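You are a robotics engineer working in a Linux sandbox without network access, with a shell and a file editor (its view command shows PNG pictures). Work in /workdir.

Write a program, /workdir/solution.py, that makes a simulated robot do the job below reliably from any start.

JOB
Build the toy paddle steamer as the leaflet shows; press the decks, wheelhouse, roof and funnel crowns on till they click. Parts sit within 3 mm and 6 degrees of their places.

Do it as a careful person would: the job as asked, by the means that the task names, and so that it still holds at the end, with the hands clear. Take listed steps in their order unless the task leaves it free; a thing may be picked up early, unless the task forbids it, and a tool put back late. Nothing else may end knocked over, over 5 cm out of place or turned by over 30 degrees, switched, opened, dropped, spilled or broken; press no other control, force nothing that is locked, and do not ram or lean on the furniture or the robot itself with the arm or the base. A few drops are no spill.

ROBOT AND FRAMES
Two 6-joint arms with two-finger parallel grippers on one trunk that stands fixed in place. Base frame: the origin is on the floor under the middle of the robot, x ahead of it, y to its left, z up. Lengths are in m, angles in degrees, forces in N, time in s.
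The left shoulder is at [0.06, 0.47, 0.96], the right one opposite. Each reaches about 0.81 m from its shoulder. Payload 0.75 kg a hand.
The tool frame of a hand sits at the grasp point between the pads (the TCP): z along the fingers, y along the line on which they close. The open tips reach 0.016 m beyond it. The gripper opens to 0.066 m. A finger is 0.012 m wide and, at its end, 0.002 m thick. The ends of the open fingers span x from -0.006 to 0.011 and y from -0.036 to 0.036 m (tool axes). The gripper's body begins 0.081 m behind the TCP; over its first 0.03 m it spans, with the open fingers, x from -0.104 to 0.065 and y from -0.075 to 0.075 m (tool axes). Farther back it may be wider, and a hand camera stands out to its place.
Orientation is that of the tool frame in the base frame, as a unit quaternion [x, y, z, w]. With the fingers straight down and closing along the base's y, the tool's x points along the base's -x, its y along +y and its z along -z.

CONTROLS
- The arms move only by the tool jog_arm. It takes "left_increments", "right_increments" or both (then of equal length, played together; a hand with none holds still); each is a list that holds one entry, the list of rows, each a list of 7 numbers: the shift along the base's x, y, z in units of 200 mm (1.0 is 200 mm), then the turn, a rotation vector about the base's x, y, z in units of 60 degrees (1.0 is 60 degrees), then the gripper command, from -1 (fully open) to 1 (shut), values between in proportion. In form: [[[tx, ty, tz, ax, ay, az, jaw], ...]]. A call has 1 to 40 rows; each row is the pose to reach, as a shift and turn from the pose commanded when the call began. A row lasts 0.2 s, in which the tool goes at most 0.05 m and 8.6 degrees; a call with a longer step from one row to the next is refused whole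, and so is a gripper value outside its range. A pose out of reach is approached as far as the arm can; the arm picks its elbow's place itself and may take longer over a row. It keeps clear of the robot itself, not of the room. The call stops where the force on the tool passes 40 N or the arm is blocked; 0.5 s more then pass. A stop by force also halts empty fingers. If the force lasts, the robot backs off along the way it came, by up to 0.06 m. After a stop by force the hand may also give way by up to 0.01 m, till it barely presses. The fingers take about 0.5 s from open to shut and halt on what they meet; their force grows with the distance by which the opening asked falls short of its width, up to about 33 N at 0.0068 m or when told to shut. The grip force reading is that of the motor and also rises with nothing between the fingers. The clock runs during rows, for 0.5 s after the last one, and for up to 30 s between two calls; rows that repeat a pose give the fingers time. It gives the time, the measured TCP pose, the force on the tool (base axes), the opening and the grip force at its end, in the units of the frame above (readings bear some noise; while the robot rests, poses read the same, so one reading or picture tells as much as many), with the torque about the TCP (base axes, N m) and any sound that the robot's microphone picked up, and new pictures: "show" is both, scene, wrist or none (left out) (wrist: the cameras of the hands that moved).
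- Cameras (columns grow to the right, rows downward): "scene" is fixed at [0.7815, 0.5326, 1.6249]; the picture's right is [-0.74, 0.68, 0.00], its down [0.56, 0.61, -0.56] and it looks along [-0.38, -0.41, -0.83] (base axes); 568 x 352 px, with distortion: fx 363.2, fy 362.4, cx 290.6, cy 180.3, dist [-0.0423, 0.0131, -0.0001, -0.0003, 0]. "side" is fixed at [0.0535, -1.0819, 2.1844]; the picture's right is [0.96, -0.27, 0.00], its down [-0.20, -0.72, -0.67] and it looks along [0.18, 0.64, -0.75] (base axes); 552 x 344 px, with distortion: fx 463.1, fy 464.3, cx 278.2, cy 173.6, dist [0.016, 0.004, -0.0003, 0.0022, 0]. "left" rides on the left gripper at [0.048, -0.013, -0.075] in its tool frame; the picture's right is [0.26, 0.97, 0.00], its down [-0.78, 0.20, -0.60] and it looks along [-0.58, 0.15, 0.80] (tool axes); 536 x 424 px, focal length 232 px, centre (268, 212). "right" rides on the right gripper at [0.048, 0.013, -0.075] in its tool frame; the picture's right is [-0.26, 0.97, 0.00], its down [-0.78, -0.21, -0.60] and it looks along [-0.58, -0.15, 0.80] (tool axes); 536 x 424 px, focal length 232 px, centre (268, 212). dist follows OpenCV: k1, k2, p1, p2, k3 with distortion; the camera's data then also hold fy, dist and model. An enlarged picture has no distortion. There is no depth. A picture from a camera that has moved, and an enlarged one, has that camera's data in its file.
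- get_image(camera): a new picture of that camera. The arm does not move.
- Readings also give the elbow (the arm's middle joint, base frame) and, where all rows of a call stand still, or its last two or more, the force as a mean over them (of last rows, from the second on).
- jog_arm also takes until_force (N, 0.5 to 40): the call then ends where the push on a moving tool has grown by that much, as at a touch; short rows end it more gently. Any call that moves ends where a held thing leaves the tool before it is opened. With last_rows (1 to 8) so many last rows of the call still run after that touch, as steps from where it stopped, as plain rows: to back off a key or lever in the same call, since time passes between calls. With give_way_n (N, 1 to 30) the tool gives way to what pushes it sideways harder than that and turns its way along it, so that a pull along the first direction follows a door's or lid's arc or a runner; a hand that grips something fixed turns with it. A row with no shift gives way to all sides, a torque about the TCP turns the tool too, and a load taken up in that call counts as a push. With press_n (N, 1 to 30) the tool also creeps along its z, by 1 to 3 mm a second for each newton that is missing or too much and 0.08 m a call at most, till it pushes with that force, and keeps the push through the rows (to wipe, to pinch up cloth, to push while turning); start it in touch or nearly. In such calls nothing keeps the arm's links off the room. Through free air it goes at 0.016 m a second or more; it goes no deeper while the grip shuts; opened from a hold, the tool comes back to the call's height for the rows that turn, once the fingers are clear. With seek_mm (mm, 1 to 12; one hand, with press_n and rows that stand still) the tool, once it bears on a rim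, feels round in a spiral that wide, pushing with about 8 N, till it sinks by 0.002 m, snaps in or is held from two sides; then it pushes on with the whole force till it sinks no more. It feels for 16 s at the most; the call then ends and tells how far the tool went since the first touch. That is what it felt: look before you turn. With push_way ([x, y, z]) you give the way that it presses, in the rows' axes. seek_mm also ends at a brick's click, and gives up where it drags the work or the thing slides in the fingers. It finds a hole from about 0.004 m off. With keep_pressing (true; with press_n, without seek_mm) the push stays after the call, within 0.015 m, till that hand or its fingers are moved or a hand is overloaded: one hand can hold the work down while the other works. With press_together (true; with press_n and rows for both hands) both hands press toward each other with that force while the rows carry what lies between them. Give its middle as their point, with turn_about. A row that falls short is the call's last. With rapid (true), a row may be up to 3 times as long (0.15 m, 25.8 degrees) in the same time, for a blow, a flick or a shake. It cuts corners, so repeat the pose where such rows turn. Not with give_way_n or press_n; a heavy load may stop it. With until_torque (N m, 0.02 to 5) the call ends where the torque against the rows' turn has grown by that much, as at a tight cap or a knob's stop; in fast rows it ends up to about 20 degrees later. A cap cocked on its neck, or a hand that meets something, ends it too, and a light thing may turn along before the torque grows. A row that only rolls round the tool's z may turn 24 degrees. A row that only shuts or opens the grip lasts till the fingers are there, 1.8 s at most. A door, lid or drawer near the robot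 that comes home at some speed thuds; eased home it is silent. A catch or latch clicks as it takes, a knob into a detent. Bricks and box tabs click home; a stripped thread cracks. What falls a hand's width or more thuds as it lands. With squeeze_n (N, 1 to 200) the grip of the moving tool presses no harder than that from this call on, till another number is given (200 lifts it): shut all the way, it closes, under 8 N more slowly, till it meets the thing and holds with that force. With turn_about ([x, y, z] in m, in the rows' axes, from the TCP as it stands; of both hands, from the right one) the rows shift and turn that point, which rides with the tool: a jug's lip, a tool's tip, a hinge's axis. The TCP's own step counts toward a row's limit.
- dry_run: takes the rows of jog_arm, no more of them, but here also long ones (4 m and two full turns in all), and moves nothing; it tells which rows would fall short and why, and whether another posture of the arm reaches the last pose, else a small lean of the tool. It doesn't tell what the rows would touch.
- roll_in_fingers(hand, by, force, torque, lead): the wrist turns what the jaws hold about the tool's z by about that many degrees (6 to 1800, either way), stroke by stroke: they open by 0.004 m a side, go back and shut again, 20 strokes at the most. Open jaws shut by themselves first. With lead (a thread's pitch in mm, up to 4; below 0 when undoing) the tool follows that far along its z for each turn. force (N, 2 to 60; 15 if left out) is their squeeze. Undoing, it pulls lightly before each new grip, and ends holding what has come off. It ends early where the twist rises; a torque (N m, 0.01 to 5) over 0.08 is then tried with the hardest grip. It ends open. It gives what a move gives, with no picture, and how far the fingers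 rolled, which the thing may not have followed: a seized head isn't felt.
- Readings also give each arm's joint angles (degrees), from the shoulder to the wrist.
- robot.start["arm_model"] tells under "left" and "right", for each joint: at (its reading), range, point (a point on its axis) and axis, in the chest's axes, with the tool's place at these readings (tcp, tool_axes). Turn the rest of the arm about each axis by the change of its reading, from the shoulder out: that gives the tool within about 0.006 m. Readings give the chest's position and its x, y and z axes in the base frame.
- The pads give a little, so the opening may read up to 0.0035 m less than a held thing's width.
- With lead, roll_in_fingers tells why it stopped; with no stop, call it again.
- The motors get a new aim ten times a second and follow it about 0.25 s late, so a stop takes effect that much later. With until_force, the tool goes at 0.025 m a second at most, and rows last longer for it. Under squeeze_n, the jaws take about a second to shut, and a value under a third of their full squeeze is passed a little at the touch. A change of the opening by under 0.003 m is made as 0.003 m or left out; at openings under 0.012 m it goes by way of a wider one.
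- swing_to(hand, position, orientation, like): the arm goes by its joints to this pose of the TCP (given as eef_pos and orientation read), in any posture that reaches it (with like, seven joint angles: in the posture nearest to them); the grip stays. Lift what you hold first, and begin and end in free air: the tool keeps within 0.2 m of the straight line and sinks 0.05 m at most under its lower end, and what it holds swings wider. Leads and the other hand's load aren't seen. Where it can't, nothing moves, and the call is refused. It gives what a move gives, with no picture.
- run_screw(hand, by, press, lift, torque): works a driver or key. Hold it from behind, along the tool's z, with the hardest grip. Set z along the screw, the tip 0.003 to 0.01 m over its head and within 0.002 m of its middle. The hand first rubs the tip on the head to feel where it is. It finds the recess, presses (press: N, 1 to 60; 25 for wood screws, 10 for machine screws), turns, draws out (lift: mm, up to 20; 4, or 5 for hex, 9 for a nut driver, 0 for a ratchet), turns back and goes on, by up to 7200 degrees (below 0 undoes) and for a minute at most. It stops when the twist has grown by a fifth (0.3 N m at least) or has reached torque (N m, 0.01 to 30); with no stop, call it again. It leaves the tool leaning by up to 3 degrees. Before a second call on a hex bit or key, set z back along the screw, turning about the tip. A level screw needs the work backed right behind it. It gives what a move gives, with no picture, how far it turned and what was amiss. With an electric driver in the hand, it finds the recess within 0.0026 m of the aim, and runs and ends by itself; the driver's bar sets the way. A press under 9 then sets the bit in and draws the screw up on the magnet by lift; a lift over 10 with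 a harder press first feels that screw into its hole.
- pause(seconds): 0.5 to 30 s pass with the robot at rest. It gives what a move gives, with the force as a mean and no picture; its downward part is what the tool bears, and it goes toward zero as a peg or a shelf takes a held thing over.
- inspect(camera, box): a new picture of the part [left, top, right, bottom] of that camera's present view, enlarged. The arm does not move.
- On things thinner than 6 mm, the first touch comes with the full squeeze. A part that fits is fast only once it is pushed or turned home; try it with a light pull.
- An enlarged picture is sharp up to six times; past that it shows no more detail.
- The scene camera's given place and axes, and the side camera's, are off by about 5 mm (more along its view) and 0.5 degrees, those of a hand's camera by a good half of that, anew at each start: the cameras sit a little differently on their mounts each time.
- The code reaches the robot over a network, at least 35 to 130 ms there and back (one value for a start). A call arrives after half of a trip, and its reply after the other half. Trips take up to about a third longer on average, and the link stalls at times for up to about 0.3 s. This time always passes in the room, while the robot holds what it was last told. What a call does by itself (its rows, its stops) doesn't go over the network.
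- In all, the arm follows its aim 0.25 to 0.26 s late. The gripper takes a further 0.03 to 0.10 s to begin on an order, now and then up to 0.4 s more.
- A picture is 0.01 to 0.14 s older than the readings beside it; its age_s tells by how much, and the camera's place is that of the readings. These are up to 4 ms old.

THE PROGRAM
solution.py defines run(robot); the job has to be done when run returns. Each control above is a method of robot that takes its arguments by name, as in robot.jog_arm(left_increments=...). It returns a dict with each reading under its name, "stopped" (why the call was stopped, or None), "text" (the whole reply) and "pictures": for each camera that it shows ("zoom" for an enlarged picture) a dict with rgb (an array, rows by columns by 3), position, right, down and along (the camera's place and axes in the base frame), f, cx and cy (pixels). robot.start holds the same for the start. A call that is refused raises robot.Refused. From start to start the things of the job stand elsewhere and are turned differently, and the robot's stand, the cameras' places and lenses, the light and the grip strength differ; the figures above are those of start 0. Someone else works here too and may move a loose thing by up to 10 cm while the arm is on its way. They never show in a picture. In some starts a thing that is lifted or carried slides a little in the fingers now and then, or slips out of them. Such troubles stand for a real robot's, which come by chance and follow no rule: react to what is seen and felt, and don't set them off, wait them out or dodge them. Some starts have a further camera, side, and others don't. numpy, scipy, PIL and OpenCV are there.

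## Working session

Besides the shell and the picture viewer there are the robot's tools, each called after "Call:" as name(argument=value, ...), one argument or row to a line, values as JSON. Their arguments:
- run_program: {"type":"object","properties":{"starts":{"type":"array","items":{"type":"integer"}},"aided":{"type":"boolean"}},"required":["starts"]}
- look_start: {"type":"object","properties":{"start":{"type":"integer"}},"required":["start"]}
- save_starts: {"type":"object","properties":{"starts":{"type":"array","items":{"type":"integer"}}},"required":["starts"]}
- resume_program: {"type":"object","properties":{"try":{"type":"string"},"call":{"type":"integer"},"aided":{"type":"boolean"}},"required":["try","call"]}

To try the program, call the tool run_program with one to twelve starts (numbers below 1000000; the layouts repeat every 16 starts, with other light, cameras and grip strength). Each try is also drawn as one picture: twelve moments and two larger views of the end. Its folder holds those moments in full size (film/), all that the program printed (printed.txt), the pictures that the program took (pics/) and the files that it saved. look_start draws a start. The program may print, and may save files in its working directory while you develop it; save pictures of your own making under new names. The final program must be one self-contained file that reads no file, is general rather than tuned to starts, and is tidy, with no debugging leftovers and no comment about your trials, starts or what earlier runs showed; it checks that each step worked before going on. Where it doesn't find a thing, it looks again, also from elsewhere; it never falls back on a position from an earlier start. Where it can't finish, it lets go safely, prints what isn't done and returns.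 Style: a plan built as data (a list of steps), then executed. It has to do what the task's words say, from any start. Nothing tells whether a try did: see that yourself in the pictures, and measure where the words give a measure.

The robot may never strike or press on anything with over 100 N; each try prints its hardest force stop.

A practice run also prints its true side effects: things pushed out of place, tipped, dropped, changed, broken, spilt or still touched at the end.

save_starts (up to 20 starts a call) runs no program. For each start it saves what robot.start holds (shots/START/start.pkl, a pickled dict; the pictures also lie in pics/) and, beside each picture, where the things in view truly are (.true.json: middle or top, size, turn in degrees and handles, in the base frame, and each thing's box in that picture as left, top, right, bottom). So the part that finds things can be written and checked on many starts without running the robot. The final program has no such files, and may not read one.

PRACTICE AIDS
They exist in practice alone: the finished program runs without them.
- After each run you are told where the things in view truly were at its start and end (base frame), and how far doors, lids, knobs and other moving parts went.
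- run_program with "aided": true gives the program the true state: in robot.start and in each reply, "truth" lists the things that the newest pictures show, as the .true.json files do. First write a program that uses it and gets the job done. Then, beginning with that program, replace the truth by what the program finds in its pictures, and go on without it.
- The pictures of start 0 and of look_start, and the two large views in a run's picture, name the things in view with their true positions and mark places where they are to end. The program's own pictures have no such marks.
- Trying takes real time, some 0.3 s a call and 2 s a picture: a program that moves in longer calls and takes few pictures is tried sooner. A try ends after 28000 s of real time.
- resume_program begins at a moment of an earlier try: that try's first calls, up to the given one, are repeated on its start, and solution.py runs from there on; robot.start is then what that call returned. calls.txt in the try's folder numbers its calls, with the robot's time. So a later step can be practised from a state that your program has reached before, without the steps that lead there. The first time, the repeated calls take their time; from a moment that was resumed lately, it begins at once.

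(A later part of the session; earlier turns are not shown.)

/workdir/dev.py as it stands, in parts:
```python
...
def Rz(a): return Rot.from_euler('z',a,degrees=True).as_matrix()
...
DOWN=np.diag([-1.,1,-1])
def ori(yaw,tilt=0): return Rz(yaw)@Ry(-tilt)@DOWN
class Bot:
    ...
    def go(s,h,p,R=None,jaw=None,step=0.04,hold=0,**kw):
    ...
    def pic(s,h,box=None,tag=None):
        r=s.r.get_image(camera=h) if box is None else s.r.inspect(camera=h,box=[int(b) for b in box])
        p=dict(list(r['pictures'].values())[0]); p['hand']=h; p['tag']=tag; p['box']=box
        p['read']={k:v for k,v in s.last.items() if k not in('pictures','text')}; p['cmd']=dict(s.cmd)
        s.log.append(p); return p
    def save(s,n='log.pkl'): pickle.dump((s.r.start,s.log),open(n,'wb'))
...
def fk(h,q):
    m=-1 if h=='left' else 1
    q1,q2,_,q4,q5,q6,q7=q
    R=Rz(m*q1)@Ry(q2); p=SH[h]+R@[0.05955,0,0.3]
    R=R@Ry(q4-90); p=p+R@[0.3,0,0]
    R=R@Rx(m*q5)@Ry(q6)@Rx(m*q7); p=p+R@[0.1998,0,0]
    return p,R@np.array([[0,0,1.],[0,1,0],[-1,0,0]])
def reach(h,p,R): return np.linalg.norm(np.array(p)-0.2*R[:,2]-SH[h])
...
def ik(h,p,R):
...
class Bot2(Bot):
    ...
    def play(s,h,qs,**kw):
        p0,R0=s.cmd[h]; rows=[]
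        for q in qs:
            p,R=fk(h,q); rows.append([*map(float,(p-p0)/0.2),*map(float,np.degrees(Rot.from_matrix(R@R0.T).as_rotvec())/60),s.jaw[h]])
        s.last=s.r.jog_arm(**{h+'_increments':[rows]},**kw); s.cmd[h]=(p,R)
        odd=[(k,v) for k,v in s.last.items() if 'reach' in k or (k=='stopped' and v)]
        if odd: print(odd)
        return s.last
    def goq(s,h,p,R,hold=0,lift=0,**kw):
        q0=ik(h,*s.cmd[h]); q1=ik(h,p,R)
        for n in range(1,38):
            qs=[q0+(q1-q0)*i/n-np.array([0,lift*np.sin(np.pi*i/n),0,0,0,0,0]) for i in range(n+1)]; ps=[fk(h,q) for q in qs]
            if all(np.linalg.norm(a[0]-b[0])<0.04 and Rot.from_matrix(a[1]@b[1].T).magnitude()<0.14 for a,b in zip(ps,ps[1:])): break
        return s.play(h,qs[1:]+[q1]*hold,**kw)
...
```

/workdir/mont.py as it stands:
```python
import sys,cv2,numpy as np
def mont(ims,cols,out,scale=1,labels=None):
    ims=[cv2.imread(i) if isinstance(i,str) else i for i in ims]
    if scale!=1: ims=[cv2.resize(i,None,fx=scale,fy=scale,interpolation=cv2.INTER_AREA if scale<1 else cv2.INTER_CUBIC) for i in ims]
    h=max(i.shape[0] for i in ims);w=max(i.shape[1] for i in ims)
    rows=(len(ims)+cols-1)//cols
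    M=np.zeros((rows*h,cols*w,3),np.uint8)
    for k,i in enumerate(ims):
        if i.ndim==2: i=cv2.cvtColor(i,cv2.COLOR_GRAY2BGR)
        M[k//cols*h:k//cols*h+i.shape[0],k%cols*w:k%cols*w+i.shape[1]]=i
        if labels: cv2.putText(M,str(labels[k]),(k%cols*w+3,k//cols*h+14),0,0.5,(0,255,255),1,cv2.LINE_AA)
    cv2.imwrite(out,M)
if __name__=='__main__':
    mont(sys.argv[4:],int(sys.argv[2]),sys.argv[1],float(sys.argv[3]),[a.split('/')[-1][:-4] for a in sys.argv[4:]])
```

View /workdir/v/a.png

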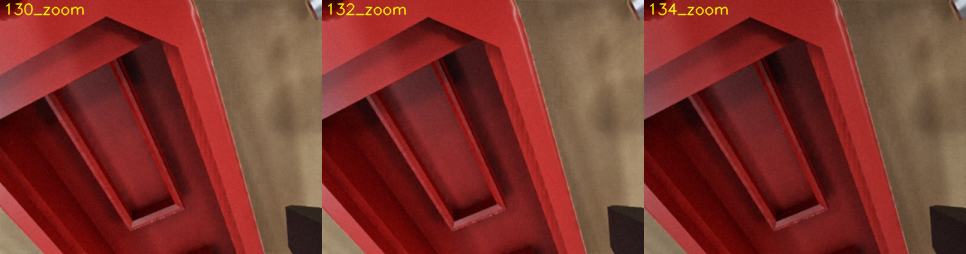

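```bash
cd /workdir; cat > solution.py <<'E'
import sys; sys.path.insert(0,'/workdir')
from dev import *
def run(robot):
    b=Bot2(robot); h='right'; rng=np.random.default_rng(0)
    b.goq('left',[0.33,0.4,1.05],ori(0))
    P=np.array([0.46,0.0,0.86]); R=ori(80,20); q0=ik(h,P,R)
    out=[]
    def rep(t):
        out.append((t,b.cmd[h],{k:v for k,v in b.last.items() if h in k}))
    b.goq(h,P,R)
    for ax in range(3):
        for k in list(range(1,33))+list(range(31,-1,-1)):
            b.go(h,P+np.eye(3)[ax]*k*0.00025,R); rep(f'p{ax}')
    for j in (0,4,5,6):
        for k in list(range(1,31))+list(range(29,-1,-1)):
            b.play(h,[q0+np.eye(7)[j]*k*(0.08 if j else 0.03)]); rep(f'j{j}')
    pickle.dump(out,open('o.pkl','wb'))
E
cat > plot.py <<'E'
import numpy as np,cv2
C=[(0,0,255),(0,160,0),(255,0,0),(0,160,200),(200,0,200),(160,160,0),(0,0,0),(120,120,120)]
def plot(Y,X=None,w=460,h=300,title='',dots=False):
    Y=np.asarray(Y,float); Y=Y.reshape(len(Y),-1); X=np.arange(len(Y)) if X is None else np.asarray(X,float)
    im=np.full((h,w,3),255,np.uint8); lo,hi=np.nanmin(Y),np.nanmax(Y)+1e-9
    px=40+(X-X.min())/(np.ptp(X)+1e-9)*(w-50)
    for v in np.linspace(lo,hi,5):
        y=int(h-20-(v-lo)/(hi-lo)*(h-40)); cv2.line(im,(40,y),(w-10,y),(220,220,220)); cv2.putText(im,f'{v:.2f}',(0,y+4),0,0.35,(0,0,0))
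    for k in range(Y.shape[1]):
        p=np.c_[px,h-20-(Y[:,k]-lo)/(hi-lo)*(h-40)]; p=p[np.isfinite(p[:,1])].astype(np.int32)
        if dots: [cv2.circle(im,tuple(map(int,a)),2,C[k%8],-1) for a in p]
        else: cv2.polylines(im,[p],False,C[k%8],1,cv2.LINE_AA)
    cv2.putText(im,f'{title}  x {X.min():.2f}..{X.max():.2f}',(45,12),0,0.4,(0,0,0)); return im
E
```

```text
(no output)
```

Call:
run_program(
  starts=[7],
)

```text
start 7: the program ran to its end; ended at 337 s after 434 calls; force stops 0; side effects: none; picture: runs/012_start7/film.png
truly, at the start (base frame, m): boat hull middle [0.467, 0.041, 0.758], turned -91.0 degrees; ballast bar middle [0.54, 0.149, 0.741], turned 88.0 degrees; clockwork motor middle [0.31, 0.111, 0.744], turned -151.0 degrees; paddle wheel middle [0.37, -0.023, 0.758], turned -74.0 degrees; deck pillar middle [0.421, 0.4, 0.754], turned -17.0 degrees; deck pillar middle [0.395, 0.156, 0.754], turned -79.0 degrees; deck pillar middle [0.256, 0.369, 0.754], turned 18.0 degrees; deck pillar middle [0.554, 0.069, 0.754], turned 136.0 degrees; boat funnel middle [0.364, 0.045, 0.756], turned 171.0 degrees; boat funnel middle [0.555, 0.006, 0.756], turned 166.0 degrees; boat saloon middle [0.442, 0.327, 0.747], turned -88.0 degrees; boat mast middle [0.372, 0.383, 0.785], turned -90.0 degrees; boat flag middle [0.294, 0.368, 0.743], turned 72.0 degrees; life ring middle [0.373, 0.253, 0.763], turned -90.0 degrees; main deck middle [0.514, 0.385, 0.743], turned 98.0 degrees; funnel crown middle [0.553, -0.429, 0.741], turned -112.0 degrees
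truly, at the end (base frame, m): boat hull middle [0.467, 0.041, 0.758], turned -91.0 degrees; ballast bar middle [0.54, 0.149, 0.741], turned 88.0 degrees; clockwork motor middle [0.31, 0.111, 0.744], turned -151.0 degrees; paddle wheel middle [0.37, -0.023, 0.758], turned -74.0 degrees; deck pillar middle [0.421, 0.4, 0.754], turned -17.0 degrees; deck pillar middle [0.395, 0.156, 0.754], turned -79.0 degrees; deck pillar middle [0.256, 0.369, 0.754], turned 18.0 degrees; deck pillar middle [0.554, 0.069, 0.754], turned 136.0 degrees; boat funnel middle [0.364, 0.045, 0.756], turned 171.0 degrees; boat funnel middle [0.555, 0.006, 0.756], turned 166.0 degrees; boat saloon middle [0.442, 0.327, 0.747], turned -88.0 degrees; boat mast middle [0.372, 0.383, 0.785], turned -90.0 degrees; boat flag middle [0.294, 0.368, 0.743], turned 72.0 degrees; life ring middle [0.373, 0.253, 0.763], turned -90.0 degrees; main deck middle [0.514, 0.385, 0.743], turned 98.0 degrees; funnel crown middle [0.553, -0.429, 0.741], turned -112.0 degrees
```

```bash
cd /workdir; python3 - $(ls -d runs/* | tail -1) <<'E'
import sys
from dev import *
from plot import plot
from mont import mont
o=pickle.load(open(sys.argv[1]+'/o.pkl','rb')); ims=[]
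for t in('p0','p1','p2','j0','j4','j5','j6'):
    s=[x for x in o if x[0]==t]
    q=np.delete([x[2]['right_joint angles'] for x in s],2,1); p=np.array([x[2]['right_eef_pos'] for x in s])*1000
    ims+=[plot(q-q[0],title=t+' q'),plot(p-p[0],title=t+' p')]
mont(ims,4,'v/a.png')
E
```

```text
(no output)
```

View /workdir/v/a.png

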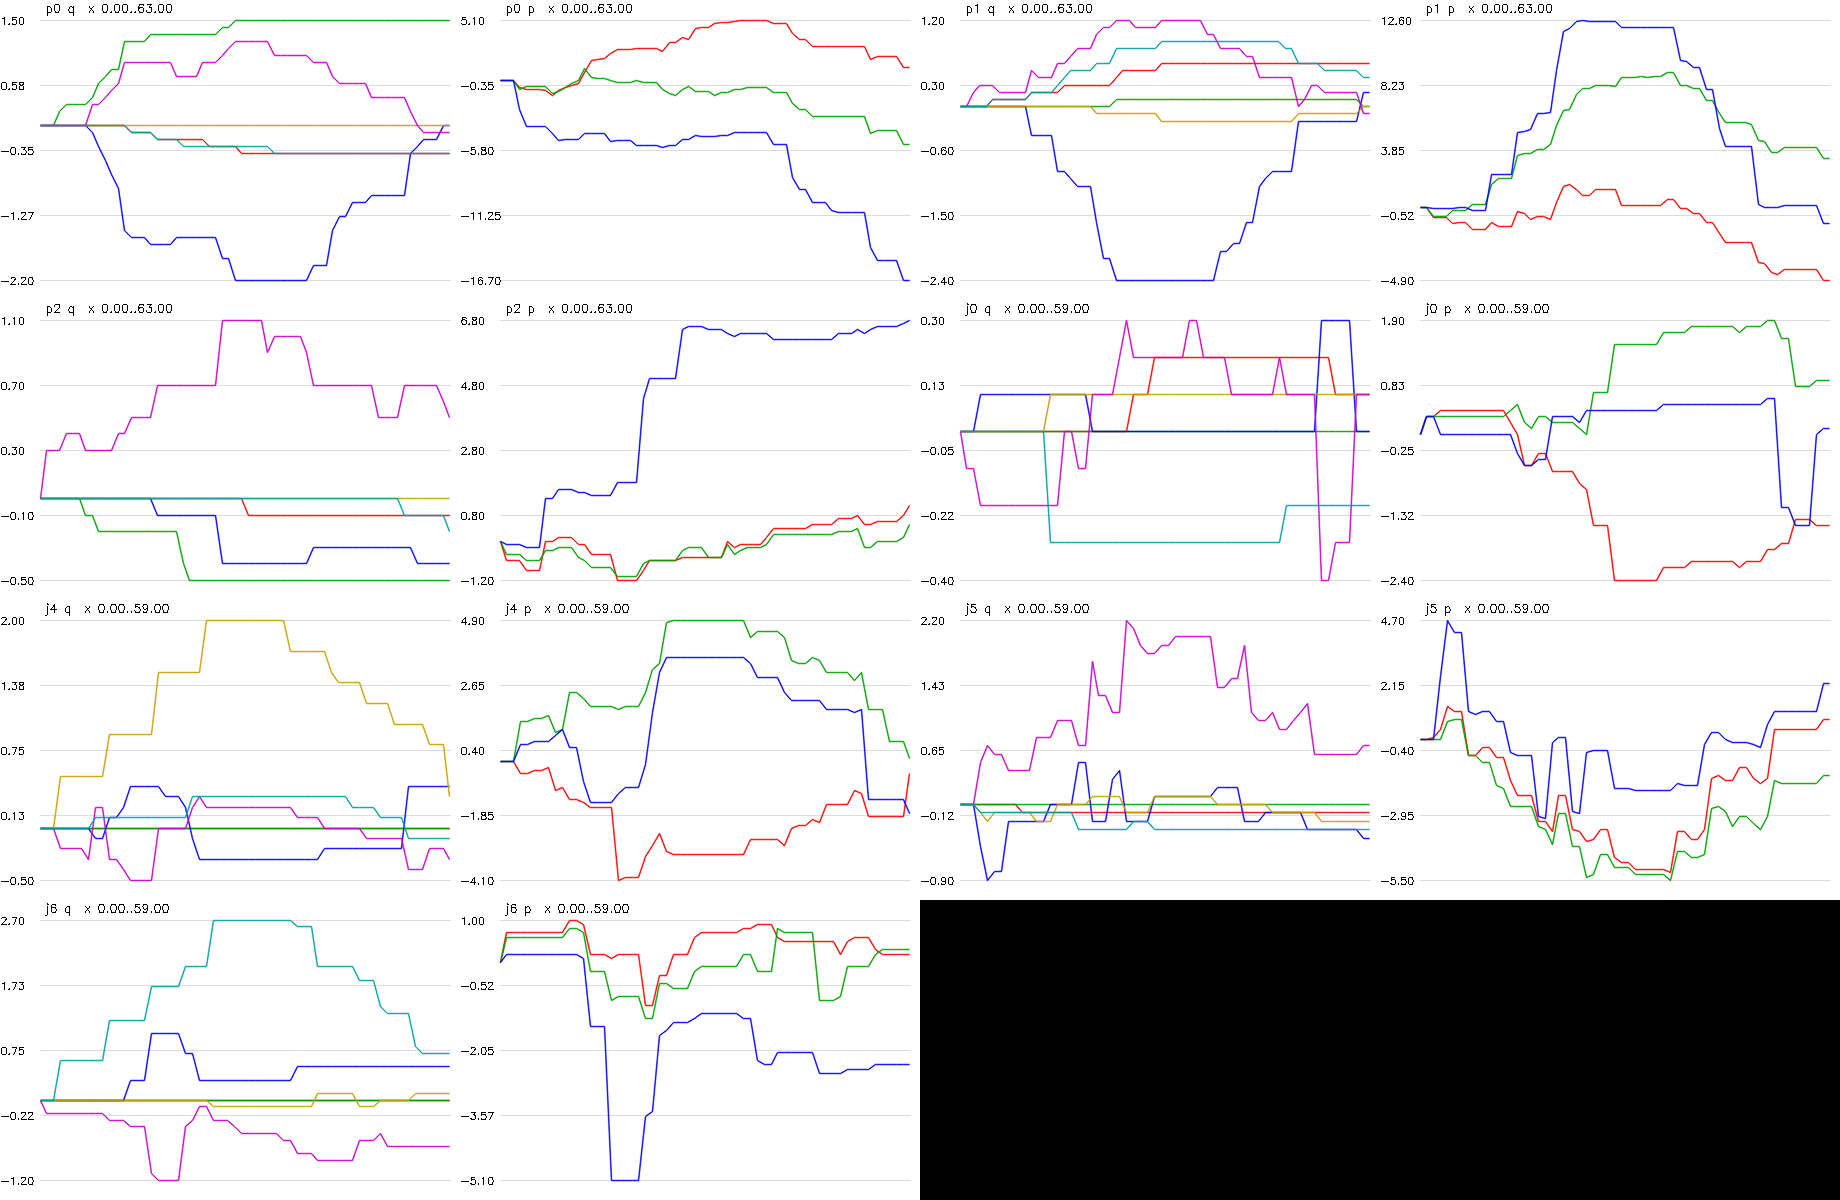

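```bash
cd /workdir; cat >> dev.py <<'E'
def jac(h,q):
    p,R=fk(h,q); J=[]
    for j in (0,1,3,4,5,6):
        p1,R1=fk(h,np.array(q)+np.eye(7)[j]*1e-3); J.append(np.r_[p1-p,Rot.from_matrix(R1@R.T).as_rotvec()]/np.radians(1e-3))
    return np.array(J).T
E
cat > solution.py <<'E'
import sys; sys.path.insert(0,'/workdir')
from dev import *
def run(robot):
    b=Bot2(robot); h='right'; rng=np.random.default_rng(0)
    b.goq('left',[0.33,0.4,1.05],ori(0))
    P=np.array([0.46,0.0,0.86]); R=ori(80,20); q0=ik(h,P,R)
    out=[]
    def rep(t):
        b.last=robot.pause(seconds=3)
        out.append((t,b.cmd[h],{k:v for k,v in b.last.items() if h in k}))
    b.goq(h,P,R)
    print(robot.dry_run(right_increments=[[[0,0,0.1,0,0,0,-1]]])['text'])
    t=time.time()
    for ax in (1,2):
        for k in list(range(1,33))+list(range(31,-1,-1)):
            b.go(h,P+np.eye(3)[ax]*k*0.00025,R); rep(f'p{ax}')
    for j in (4,6):
        for k in list(range(1,31))+list(range(29,-1,-1)):
            b.play(h,[q0+np.eye(7)[j]*k*(0.08 if j else 0.03)]); rep(f'j{j}')
    print(b.last['text'],time.time()-t)
    pickle.dump(out,open('o.pkl','wb'))
E
```

```text
(no output)
```

Call:
run_program(
  starts=[7],
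)

```text
start 7: the program ran to its end; ended at 1078 s after 499 calls; force stops 0; side effects: none; picture: runs/013_start7/film.png
truly, at the start (base frame, m): boat hull middle [0.467, 0.041, 0.758], turned -91.0 degrees; ballast bar middle [0.54, 0.149, 0.741], turned 88.0 degrees; clockwork motor middle [0.31, 0.111, 0.744], turned -151.0 degrees; paddle wheel middle [0.37, -0.023, 0.758], turned -74.0 degrees; deck pillar middle [0.421, 0.4, 0.754], turned -17.0 degrees; deck pillar middle [0.395, 0.156, 0.754], turned -79.0 degrees; deck pillar middle [0.256, 0.369, 0.754], turned 18.0 degrees; deck pillar middle [0.554, 0.069, 0.754], turned 136.0 degrees; boat funnel middle [0.364, 0.045, 0.756], turned 171.0 degrees; boat funnel middle [0.555, 0.006, 0.756], turned 166.0 degrees; boat saloon middle [0.442, 0.327, 0.747], turned -88.0 degrees; boat mast middle [0.372, 0.383, 0.785], turned -90.0 degrees; boat flag middle [0.294, 0.368, 0.743], turned 72.0 degrees; life ring middle [0.373, 0.253, 0.763], turned -90.0 degrees; main deck middle [0.514, 0.385, 0.743], turned 98.0 degrees; funnel crown middle [0.553, -0.429, 0.741], turned -112.0 degrees
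truly, at the end (base frame, m): boat hull middle [0.467, 0.041, 0.758], turned -91.0 degrees; ballast bar middle [0.54, 0.149, 0.741], turned 88.0 degrees; clockwork motor middle [0.31, 0.111, 0.744], turned -151.0 degrees; paddle wheel middle [0.37, -0.023, 0.758], turned -74.0 degrees; deck pillar middle [0.421, 0.4, 0.754], turned -17.0 degrees; deck pillar middle [0.395, 0.156, 0.754], turned -79.0 degrees; deck pillar middle [0.256, 0.369, 0.754], turned 18.0 degrees; deck pillar middle [0.554, 0.069, 0.754], turned 136.0 degrees; boat funnel middle [0.364, 0.045, 0.756], turned 171.0 degrees; boat funnel middle [0.555, 0.006, 0.756], turned 166.0 degrees; boat saloon middle [0.442, 0.327, 0.747], turned -88.0 degrees; boat mast middle [0.372, 0.383, 0.785], turned -90.0 degrees; boat flag middle [0.294, 0.368, 0.743], turned 72.0 degrees; life ring middle [0.373, 0.253, 0.763], turned -90.0 degrees; main deck middle [0.514, 0.385, 0.743], turned 98.0 degrees; funnel crown middle [0.553, -0.429, 0.741], turned -112.0 degrees
every row is in reach
t: 1077.7
left_eef_pos: [0.3321, 0.3989, 1.041]
left_orientation: [0.001, 1.0, 0.003, -0.01]
left_contact_force: [1.2, 0.2, 0.2]
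left_mean force: [1.46, -0.51, 0.35]
left_moment: [0.02, 0.0, 0.0]
left_opening: 0.066
left_grasp_force: 0.2
left_joint angles: [14.7, -13.8, 0.0, 108.5, -0.1, 86.4, 14.5]
left_elbow: [0.0472, 0.473, 1.266]
right_eef_pos: [0.4547, -0.0032, 0.8417]
right_orientation: [-0.637, 0.755, 0.109, 0.113]
right_contact_force: [-1.3, -2.5, 0.0]
right_mean force: [-1.19, -1.07, -0.59]
right_moment: [0.02, -0.05, -0.02]
right_opening: 0.066
right_grasp_force: 0.1
right_joint angles: [46.2, 50.8, 0.0, 53.1, 12.4, 62.3, -38.6]
right_elbow: [0.2469, -0.275, 1.104]
chest position: [0.0001, 0.0002, 0.9601]
chest axes: [[1.0, 0.0, 0.0], [0.0, 1.0, 0.0], [0.0, 0.0, 1.0]] 607.0596368312836
```

```bash
cd /workdir; python3 - $(ls -d runs/* | tail -1) <<'E'
import sys
from dev import *
from plot import plot
from mont import mont
o=pickle.load(open(sys.argv[1]+'/o.pkl','rb')); ims=[]
for t in('p1','p2','j4','j6'):
    s=[x for x in o if x[0]==t]
    q=np.delete([x[2]['right_joint angles'] for x in s],2,1)
    qc=np.delete([ik('right',*x[1]) for x in s],2,1)
    tau=np.array([-jac('right',x[2]['right_joint angles']).T@np.r_[x[2]['right_contact_force'],x[2]['right_moment']] for x in s])
    ims+=[plot(qc-qc[0],title=t+' qc'),plot(q-q[0],title=t+' q'),plot(tau[:,:3],title=t+' tau'),plot(tau*[0,0,0,1,1,1],title=t+' tau')]
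mont(ims,4,'v/a.png')
E
```

```text
(no output)
```

View /workdir/v/a.png

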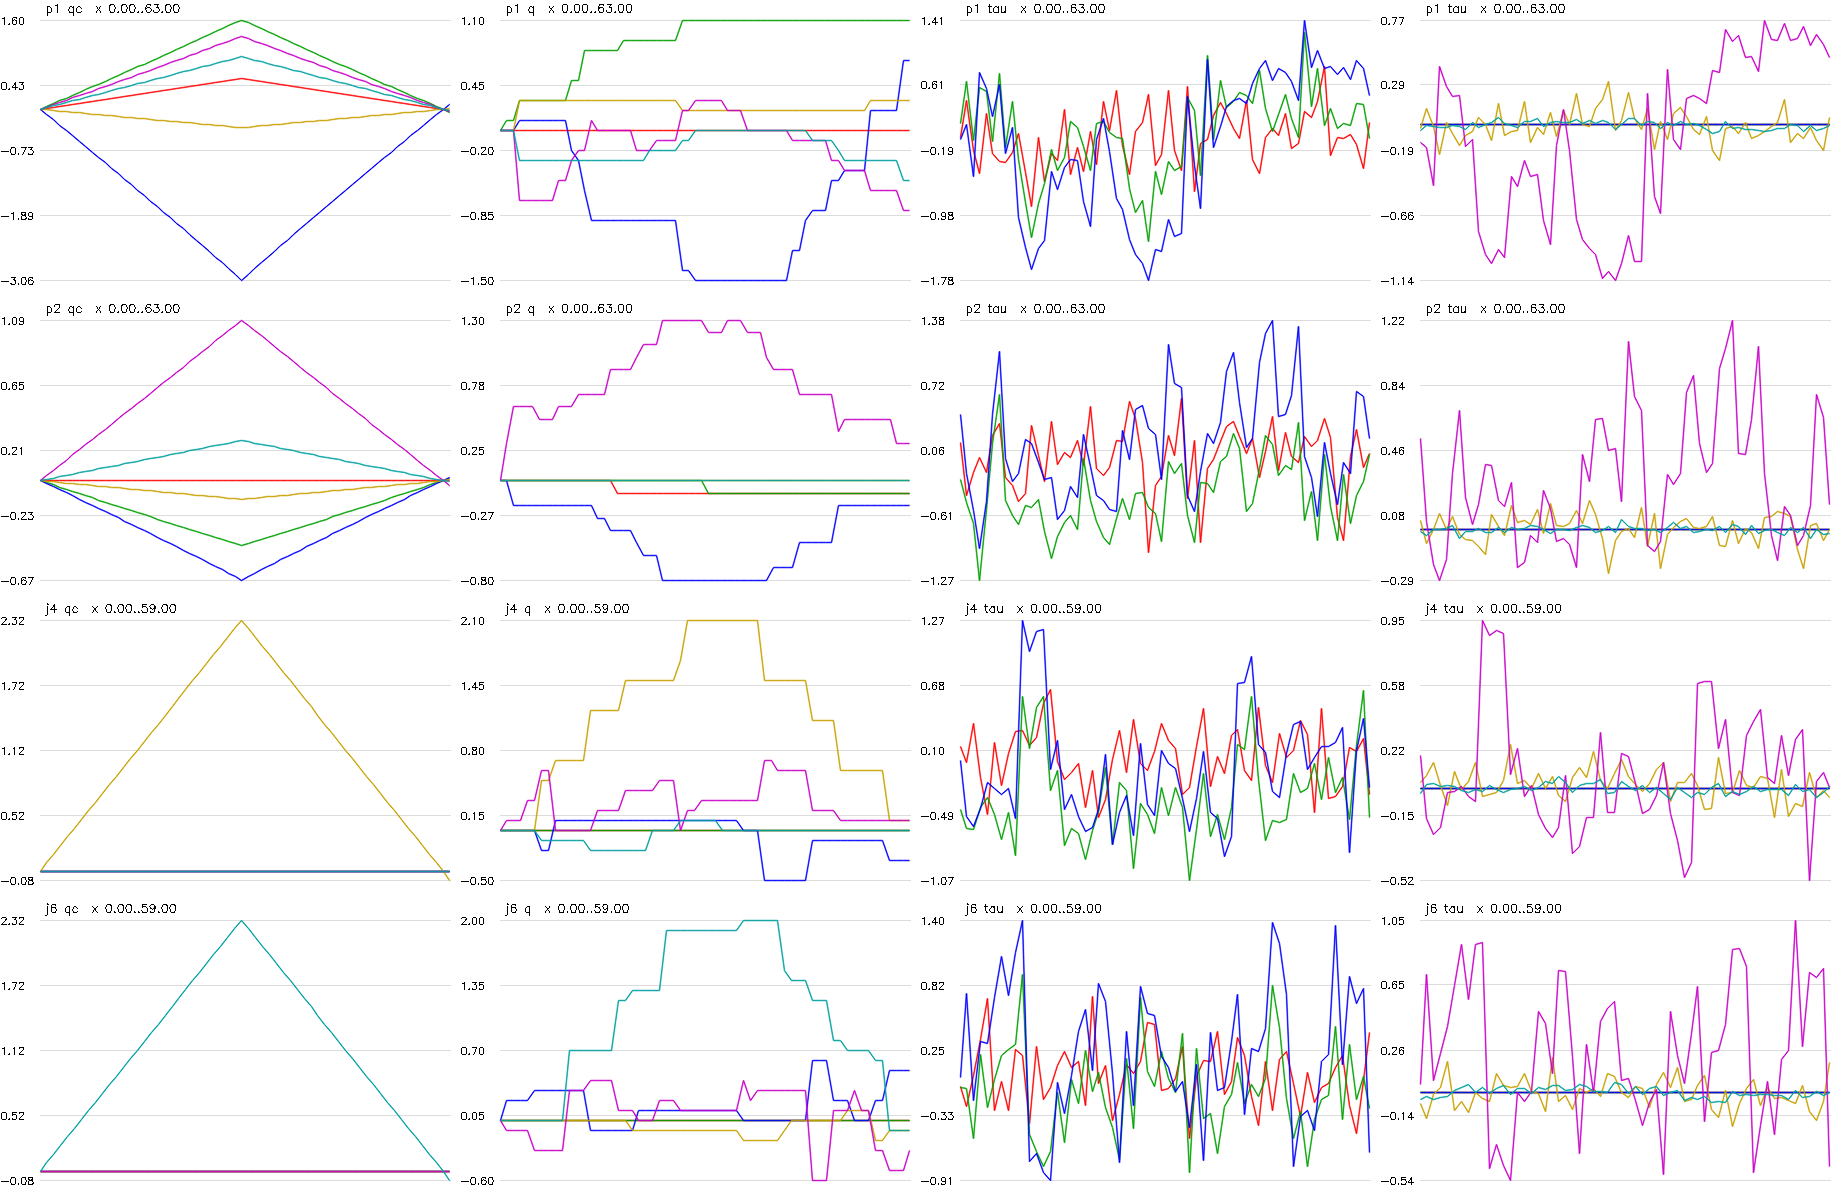

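```bash
cd /workdir; python3 - $(ls -d runs/* | tail -1) <<'E'
import sys
from dev import *
from plot import plot
from mont import mont
o=pickle.load(open(sys.argv[1]+'/o.pkl','rb')); ims=[]
for t in('p1','p2','j4','j6'):
    s=[x for x in o if x[0]==t]
    q=np.delete([x[2]['right_joint angles'] for x in s],2,1)
    F=np.array([Rz(-46)@x[2]['right_mean force'] for x in s])
    e=np.array([np.degrees(Rz(-46)@Rot.from_matrix(fk('right',x[2]['right_joint angles'])[1]@x[1][1].T).as_rotvec()) for x in s])
    p=np.array([Rz(-46)@(x[2]['right_eef_pos']-x[1][0])*1000 for x in s])
    ims+=[plot(q-q[0],title=t+' q'),plot(F,title=t+' F rad tan z'),plot(e,title=t+' rot err'),plot(p-p[0],title=t+' pos err')]
mont(ims,4,'v/a.png')
E
```

```text
(no output)
```

View /workdir/v/a.png

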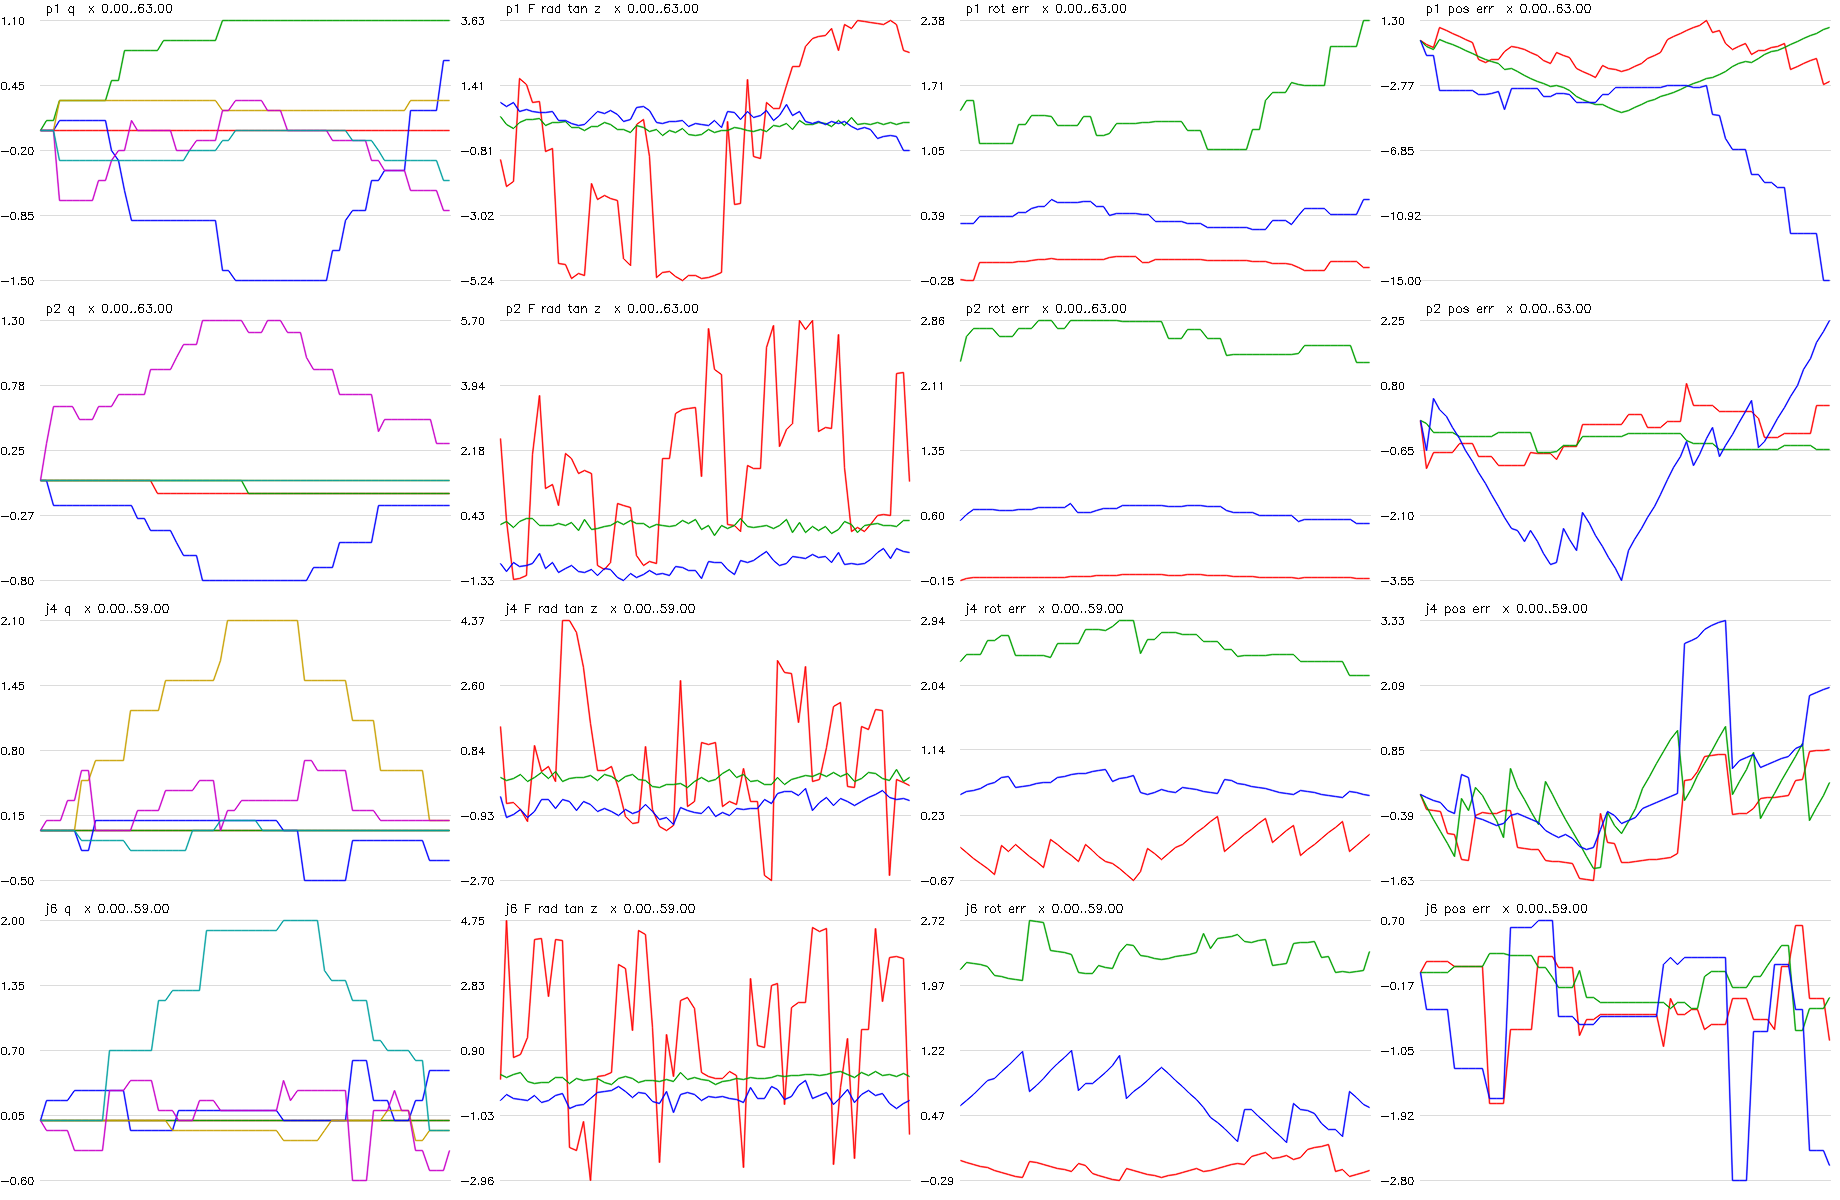

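```bash
cd /workdir; cat > solution.py <<'E'
import sys; sys.path.insert(0,'/workdir')
from dev import *
def run(robot):
    b=Bot2(robot); h='right'; rng=np.random.default_rng(0)
    b.goq('left',[0.33,0.4,1.05],ori(0))
    P=np.array([0.46,0.0,0.86]); R=ori(80,20); q0=ik(h,P,R); I=np.eye(7)
    out=[]
    def rep(t):
        out.append((t,b.cmd[h],{k:v for k,v in b.last.items() if h in k}))
    b.goq(h,P,R)
    for k in range(16): b.go(h,P+[0,0,1e-6*(k%2)],R,hold=3); rep('tiny')
    for k in range(16): b.play(h,[q0+I[6]*2]+[q0]*4); rep('roll2')
    for k in range(24): b.play(h,[q0+I[6]*2+I[4]*k*.08]+[q0+I[4]*k*.08]*4); rep('roll2 j4')
    for k in range(24): b.play(h,[q0+I[4]*(k*.08-1.2)]+[q0+I[4]*k*.08]*4); rep('own j4')
    for k in range(24):
        p,Rm=fk(h,q0+I[4]*k*.08); robot.swing_to(hand=h,position=list(map(float,p)),orientation=list(map(float,Rot.from_matrix(Rm).as_quat()))); b.cmd[h]=(p,Rm); b.last=robot.pause(seconds=0.6); rep('swing j4')
    print(b.last['t'])
    P=np.array([0.42,-0.15,0.86]); R=ori(80,0); q0=ik(h,P,R); b.goq(h,P,R)
    for k in range(24): b.play(h,[q0+I[4]*k*.08]*4); rep('near j4')
    pickle.dump(out,open('o.pkl','wb'))
E
cat > pl.py <<'E'
import sys
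from dev import *
from plot import plot
from mont import mont
o=pickle.load(open(sys.argv[1]+'/o.pkl','rb')); ims=[]
for t in dict.fromkeys(x[0] for x in o):
    s=[x for x in o if x[0]==t]
    q=np.delete([x[2]['right_joint angles'] for x in s],2,1)
    F=np.array([Rz(-46)@x[2]['right_mean force'] for x in s])
    p=np.array([Rz(-46)@(x[2]['right_eef_pos']-x[1][0])*1000 for x in s])
    ims+=[plot(q-q[0],title=t+' q',h=180),plot(F,title=t+' F rad tan z',h=180),plot(p-p[0],title=t+' pos err '+str(p[0].round(1)),h=180)]
mont(ims,3,'v/a.png')
E
```

```text
(no output)
```

Call:
run_program(
  starts=[7],
)

```text
start 7: the program ran to its end; ended at 207 s after 155 calls; force stops 0; side effects: none; picture: runs/014_start7/film.png
truly, at the start (base frame, m): boat hull middle [0.467, 0.041, 0.758], turned -91.0 degrees; ballast bar middle [0.54, 0.149, 0.741], turned 88.0 degrees; clockwork motor middle [0.31, 0.111, 0.744], turned -151.0 degrees; paddle wheel middle [0.37, -0.023, 0.758], turned -74.0 degrees; deck pillar middle [0.421, 0.4, 0.754], turned -17.0 degrees; deck pillar middle [0.395, 0.156, 0.754], turned -79.0 degrees; deck pillar middle [0.256, 0.369, 0.754], turned 18.0 degrees; deck pillar middle [0.554, 0.069, 0.754], turned 136.0 degrees; boat funnel middle [0.364, 0.045, 0.756], turned 171.0 degrees; boat funnel middle [0.555, 0.006, 0.756], turned 166.0 degrees; boat saloon middle [0.442, 0.327, 0.747], turned -88.0 degrees; boat mast middle [0.372, 0.383, 0.785], turned -90.0 degrees; boat flag middle [0.294, 0.368, 0.743], turned 72.0 degrees; life ring middle [0.373, 0.253, 0.763], turned -90.0 degrees; main deck middle [0.514, 0.385, 0.743], turned 98.0 degrees; funnel crown middle [0.553, -0.429, 0.741], turned -112.0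 degrees
truly, at the end (base frame, m): boat hull middle [0.467, 0.041, 0.758], turned -91.0 degrees; ballast bar middle [0.54, 0.149, 0.741], turned 88.0 degrees; clockwork motor middle [0.31, 0.111, 0.744], turned -151.0 degrees; paddle wheel middle [0.37, -0.023, 0.758], turned -74.0 degrees; deck pillar middle [0.421, 0.4, 0.754], turned -17.0 degrees; deck pillar middle [0.395, 0.156, 0.754], turned -79.0 degrees; deck pillar middle [0.256, 0.369, 0.754], turned 18.0 degrees; deck pillar middle [0.554, 0.069, 0.754], turned 136.0 degrees; boat funnel middle [0.364, 0.045, 0.756], turned 171.0 degrees; boat funnel middle [0.555, 0.006, 0.756], turned 166.0 degrees; boat saloon middle [0.442, 0.327, 0.747], turned -88.0 degrees; boat mast middle [0.372, 0.383, 0.785], turned -90.0 degrees; boat flag middle [0.294, 0.368, 0.743], turned 72.0 degrees; life ring middle [0.373, 0.253, 0.763], turned -90.0 degrees; main deck middle [0.514, 0.385, 0.743], turned 98.0 degrees; funnel crown middle [0.553, -0.429, 0.741], turned -112.0 degrees
172.9
```

```bash
cd /workdir; python3 pl.py $(ls -d runs/* | tail -1)
```

```text
(no output)
```

View /workdir/v/a.png

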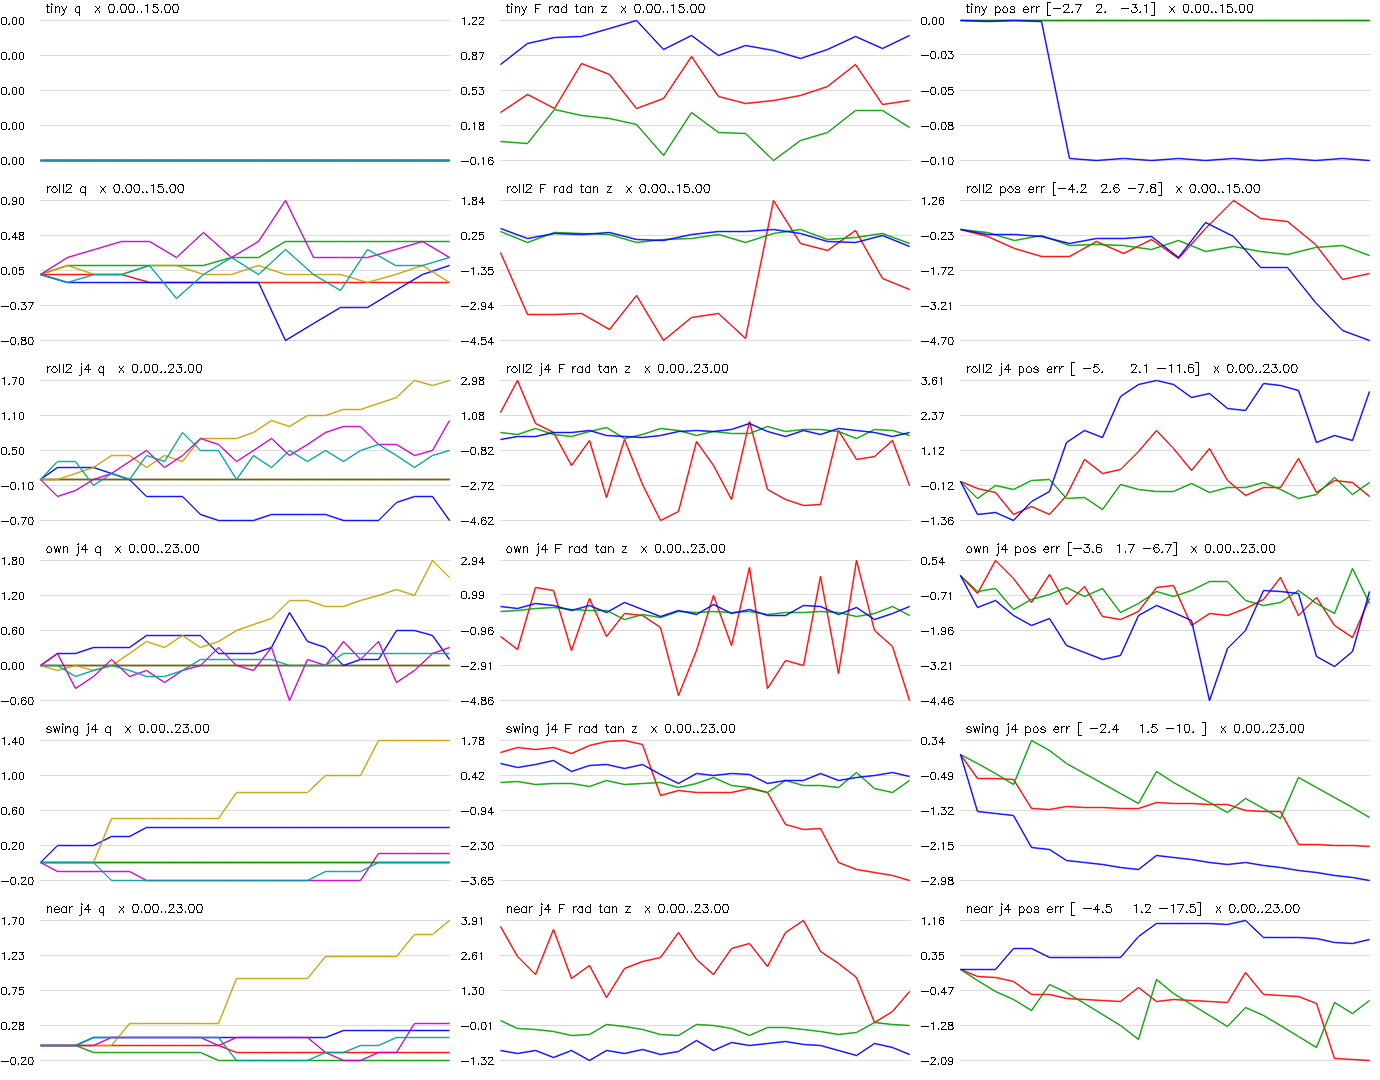

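```bash
cd /workdir
cat > solution.py <<'E'
import sys; sys.path.insert(0,'/workdir')
from dev import *
def run(robot):
    b=Bot2(robot)
    b.goq('left',[0.36,0.25,0.95],ori(0)); b.goq('right',[0.42,-0.45,0.85],ori(-60))
    for j in (-1,-0.6,-0.2,0.2,0.6,1):
        b.jaw['right']=j; b.goq('right',*b.cmd['right'],hold=3); print(j,b.last['right_opening'])
        b.pic('right',tag='f'); b.pic('right',[134,80,402,292],tag='f')
    b.jaw['right']=-1
    b.goq('right',[0.36,-0.08,0.98],ori(90,50))
    for j,yaw in ((-1,0),(0,0),(0,-90),(-1,-90),(1,-90),(-1,90)):
        b.jaw['left']=j; b.goq('left',[0.36,0.2,0.87],ori(yaw),hold=3)
        b.pic('right',tag='g'); b.pic('right',[134,60,402,272],tag='g')
    b.jaw['left']=b.jaw['right']=1
    b.goq('right',[0.3,-0.4,1.0],ori(0))
    for h,m in (('left',1),('right',-1)):
        for x,y,z,yaw,t in ((0.42,0.1,0.95,-35,0),(0.3,0.08,0.95,-10,0),(0.28,0.28,0.97,20,0),(0.43,0.26,0.95,0,0),(0.42,0.45,0.95,-80,0),(0.26,0.42,1.0,-20,0)):
            b.goq(h,[x,m*y,z],ori(m*yaw,t),hold=1)
            b.pic(h,tag='s'); b.pic(h,[0,0,268,212],tag='s'); b.pic(h,[268,0,536,212],tag='s')
    b.save()
E
```

```text
(no output)
```

Call:
run_program(
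  starts=[4],
  aided=true,
)

```text
start 4: the program ran to its end; ended at 69 s after 88 calls; force stops 0; side effects: none; picture: runs/015_start4/film.png
truly, at the start (base frame, m): boat hull middle [0.567, -0.097, 0.767], turned -100.0 degrees; ballast bar middle [0.417, 0.06, 0.75], turned -124.0 degrees; clockwork motor middle [0.42, 0.255, 0.753], turned -32.0 degrees; paddle wheel middle [0.425, -0.098, 0.766], turned -98.0 degrees; deck pillar middle [0.394, 0.173, 0.763], turned 171.0 degrees; deck pillar middle [0.508, 0.048, 0.763], turned -148.0 degrees; deck pillar middle [0.427, 0.001, 0.763], turned 26.0 degrees; deck pillar middle [0.455, -0.043, 0.763], turned -110.0 degrees; boat funnel middle [0.589, -0.278, 0.765], turned 164.0 degrees; boat funnel middle [0.534, -0.287, 0.765], turned 77.0 degrees; boat saloon middle [0.479, 0.309, 0.756], turned 172.0 degrees; boat mast middle [0.556, 0.232, 0.794], turned -94.0 degrees; boat flag middle [0.705, 0.172, 0.749], turned 93.0 degrees; life ring middle [0.548, 0.102, 0.772], turned -94.0 degrees; main deck middle [0.641, 0.147, 0.751], turned -99.0 degrees; funnel crown middle [0.354, -0.438, 0.749], turned -143.0 degrees
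truly, at the end (base frame, m): boat hull middle [0.567, -0.097, 0.767], turned -100.0 degrees; ballast bar middle [0.417, 0.06, 0.75], turned -124.0 degrees; clockwork motor middle [0.42, 0.255, 0.753], turned -32.0 degrees; paddle wheel middle [0.425, -0.098, 0.766], turned -98.0 degrees; deck pillar middle [0.394, 0.173, 0.763], turned 171.0 degrees; deck pillar middle [0.508, 0.048, 0.763], turned -148.0 degrees; deck pillar middle [0.427, 0.001, 0.763], turned 26.0 degrees; deck pillar middle [0.455, -0.043, 0.763], turned -110.0 degrees; boat funnel middle [0.589, -0.278, 0.765], turned 164.0 degrees; boat funnel middle [0.534, -0.287, 0.765], turned 77.0 degrees; boat saloon middle [0.479, 0.309, 0.756], turned 172.0 degrees; boat mast middle [0.556, 0.232, 0.794], turned -94.0 degrees; boat flag middle [0.705, 0.172, 0.749], turned 93.0 degrees; life ring middle [0.548, 0.102, 0.772], turned -94.0 degrees; main deck middle [0.641, 0.147, 0.751], turned -99.0 degrees; funnel crown middle [0.354, -0.438, 0.749], turned -143.0 degrees
-1 0.0659
-0.6 0.0529
-0.2 0.04
0.2 0.0259
0.6 0.013
1 0.0
```

```bash
cd /workdir; python3 - $(ls -d runs/* | tail -1) <<'E'
import sys
from dev import *
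from mont import mont
st,log=pickle.load(open(sys.argv[1]+'/log.pkl','rb'))
g=lambda a:(255*(a/255.)**0.55).astype(np.uint8)
mont([g(p['rgb'][::-1,::-1,::-1]) for p in log if p['tag']=='g' and p['box']]+[g(p['rgb'][:,:,::-1]) for p in log if p['tag']=='f' and not p['box']][1::2],3,'v/a.png')
mont([p['rgb'][:,:,::-1] for p in log if p['tag']=='s' and not p['box']],4,'v/b.png',0.8)
E
```

```text
(no output)
```

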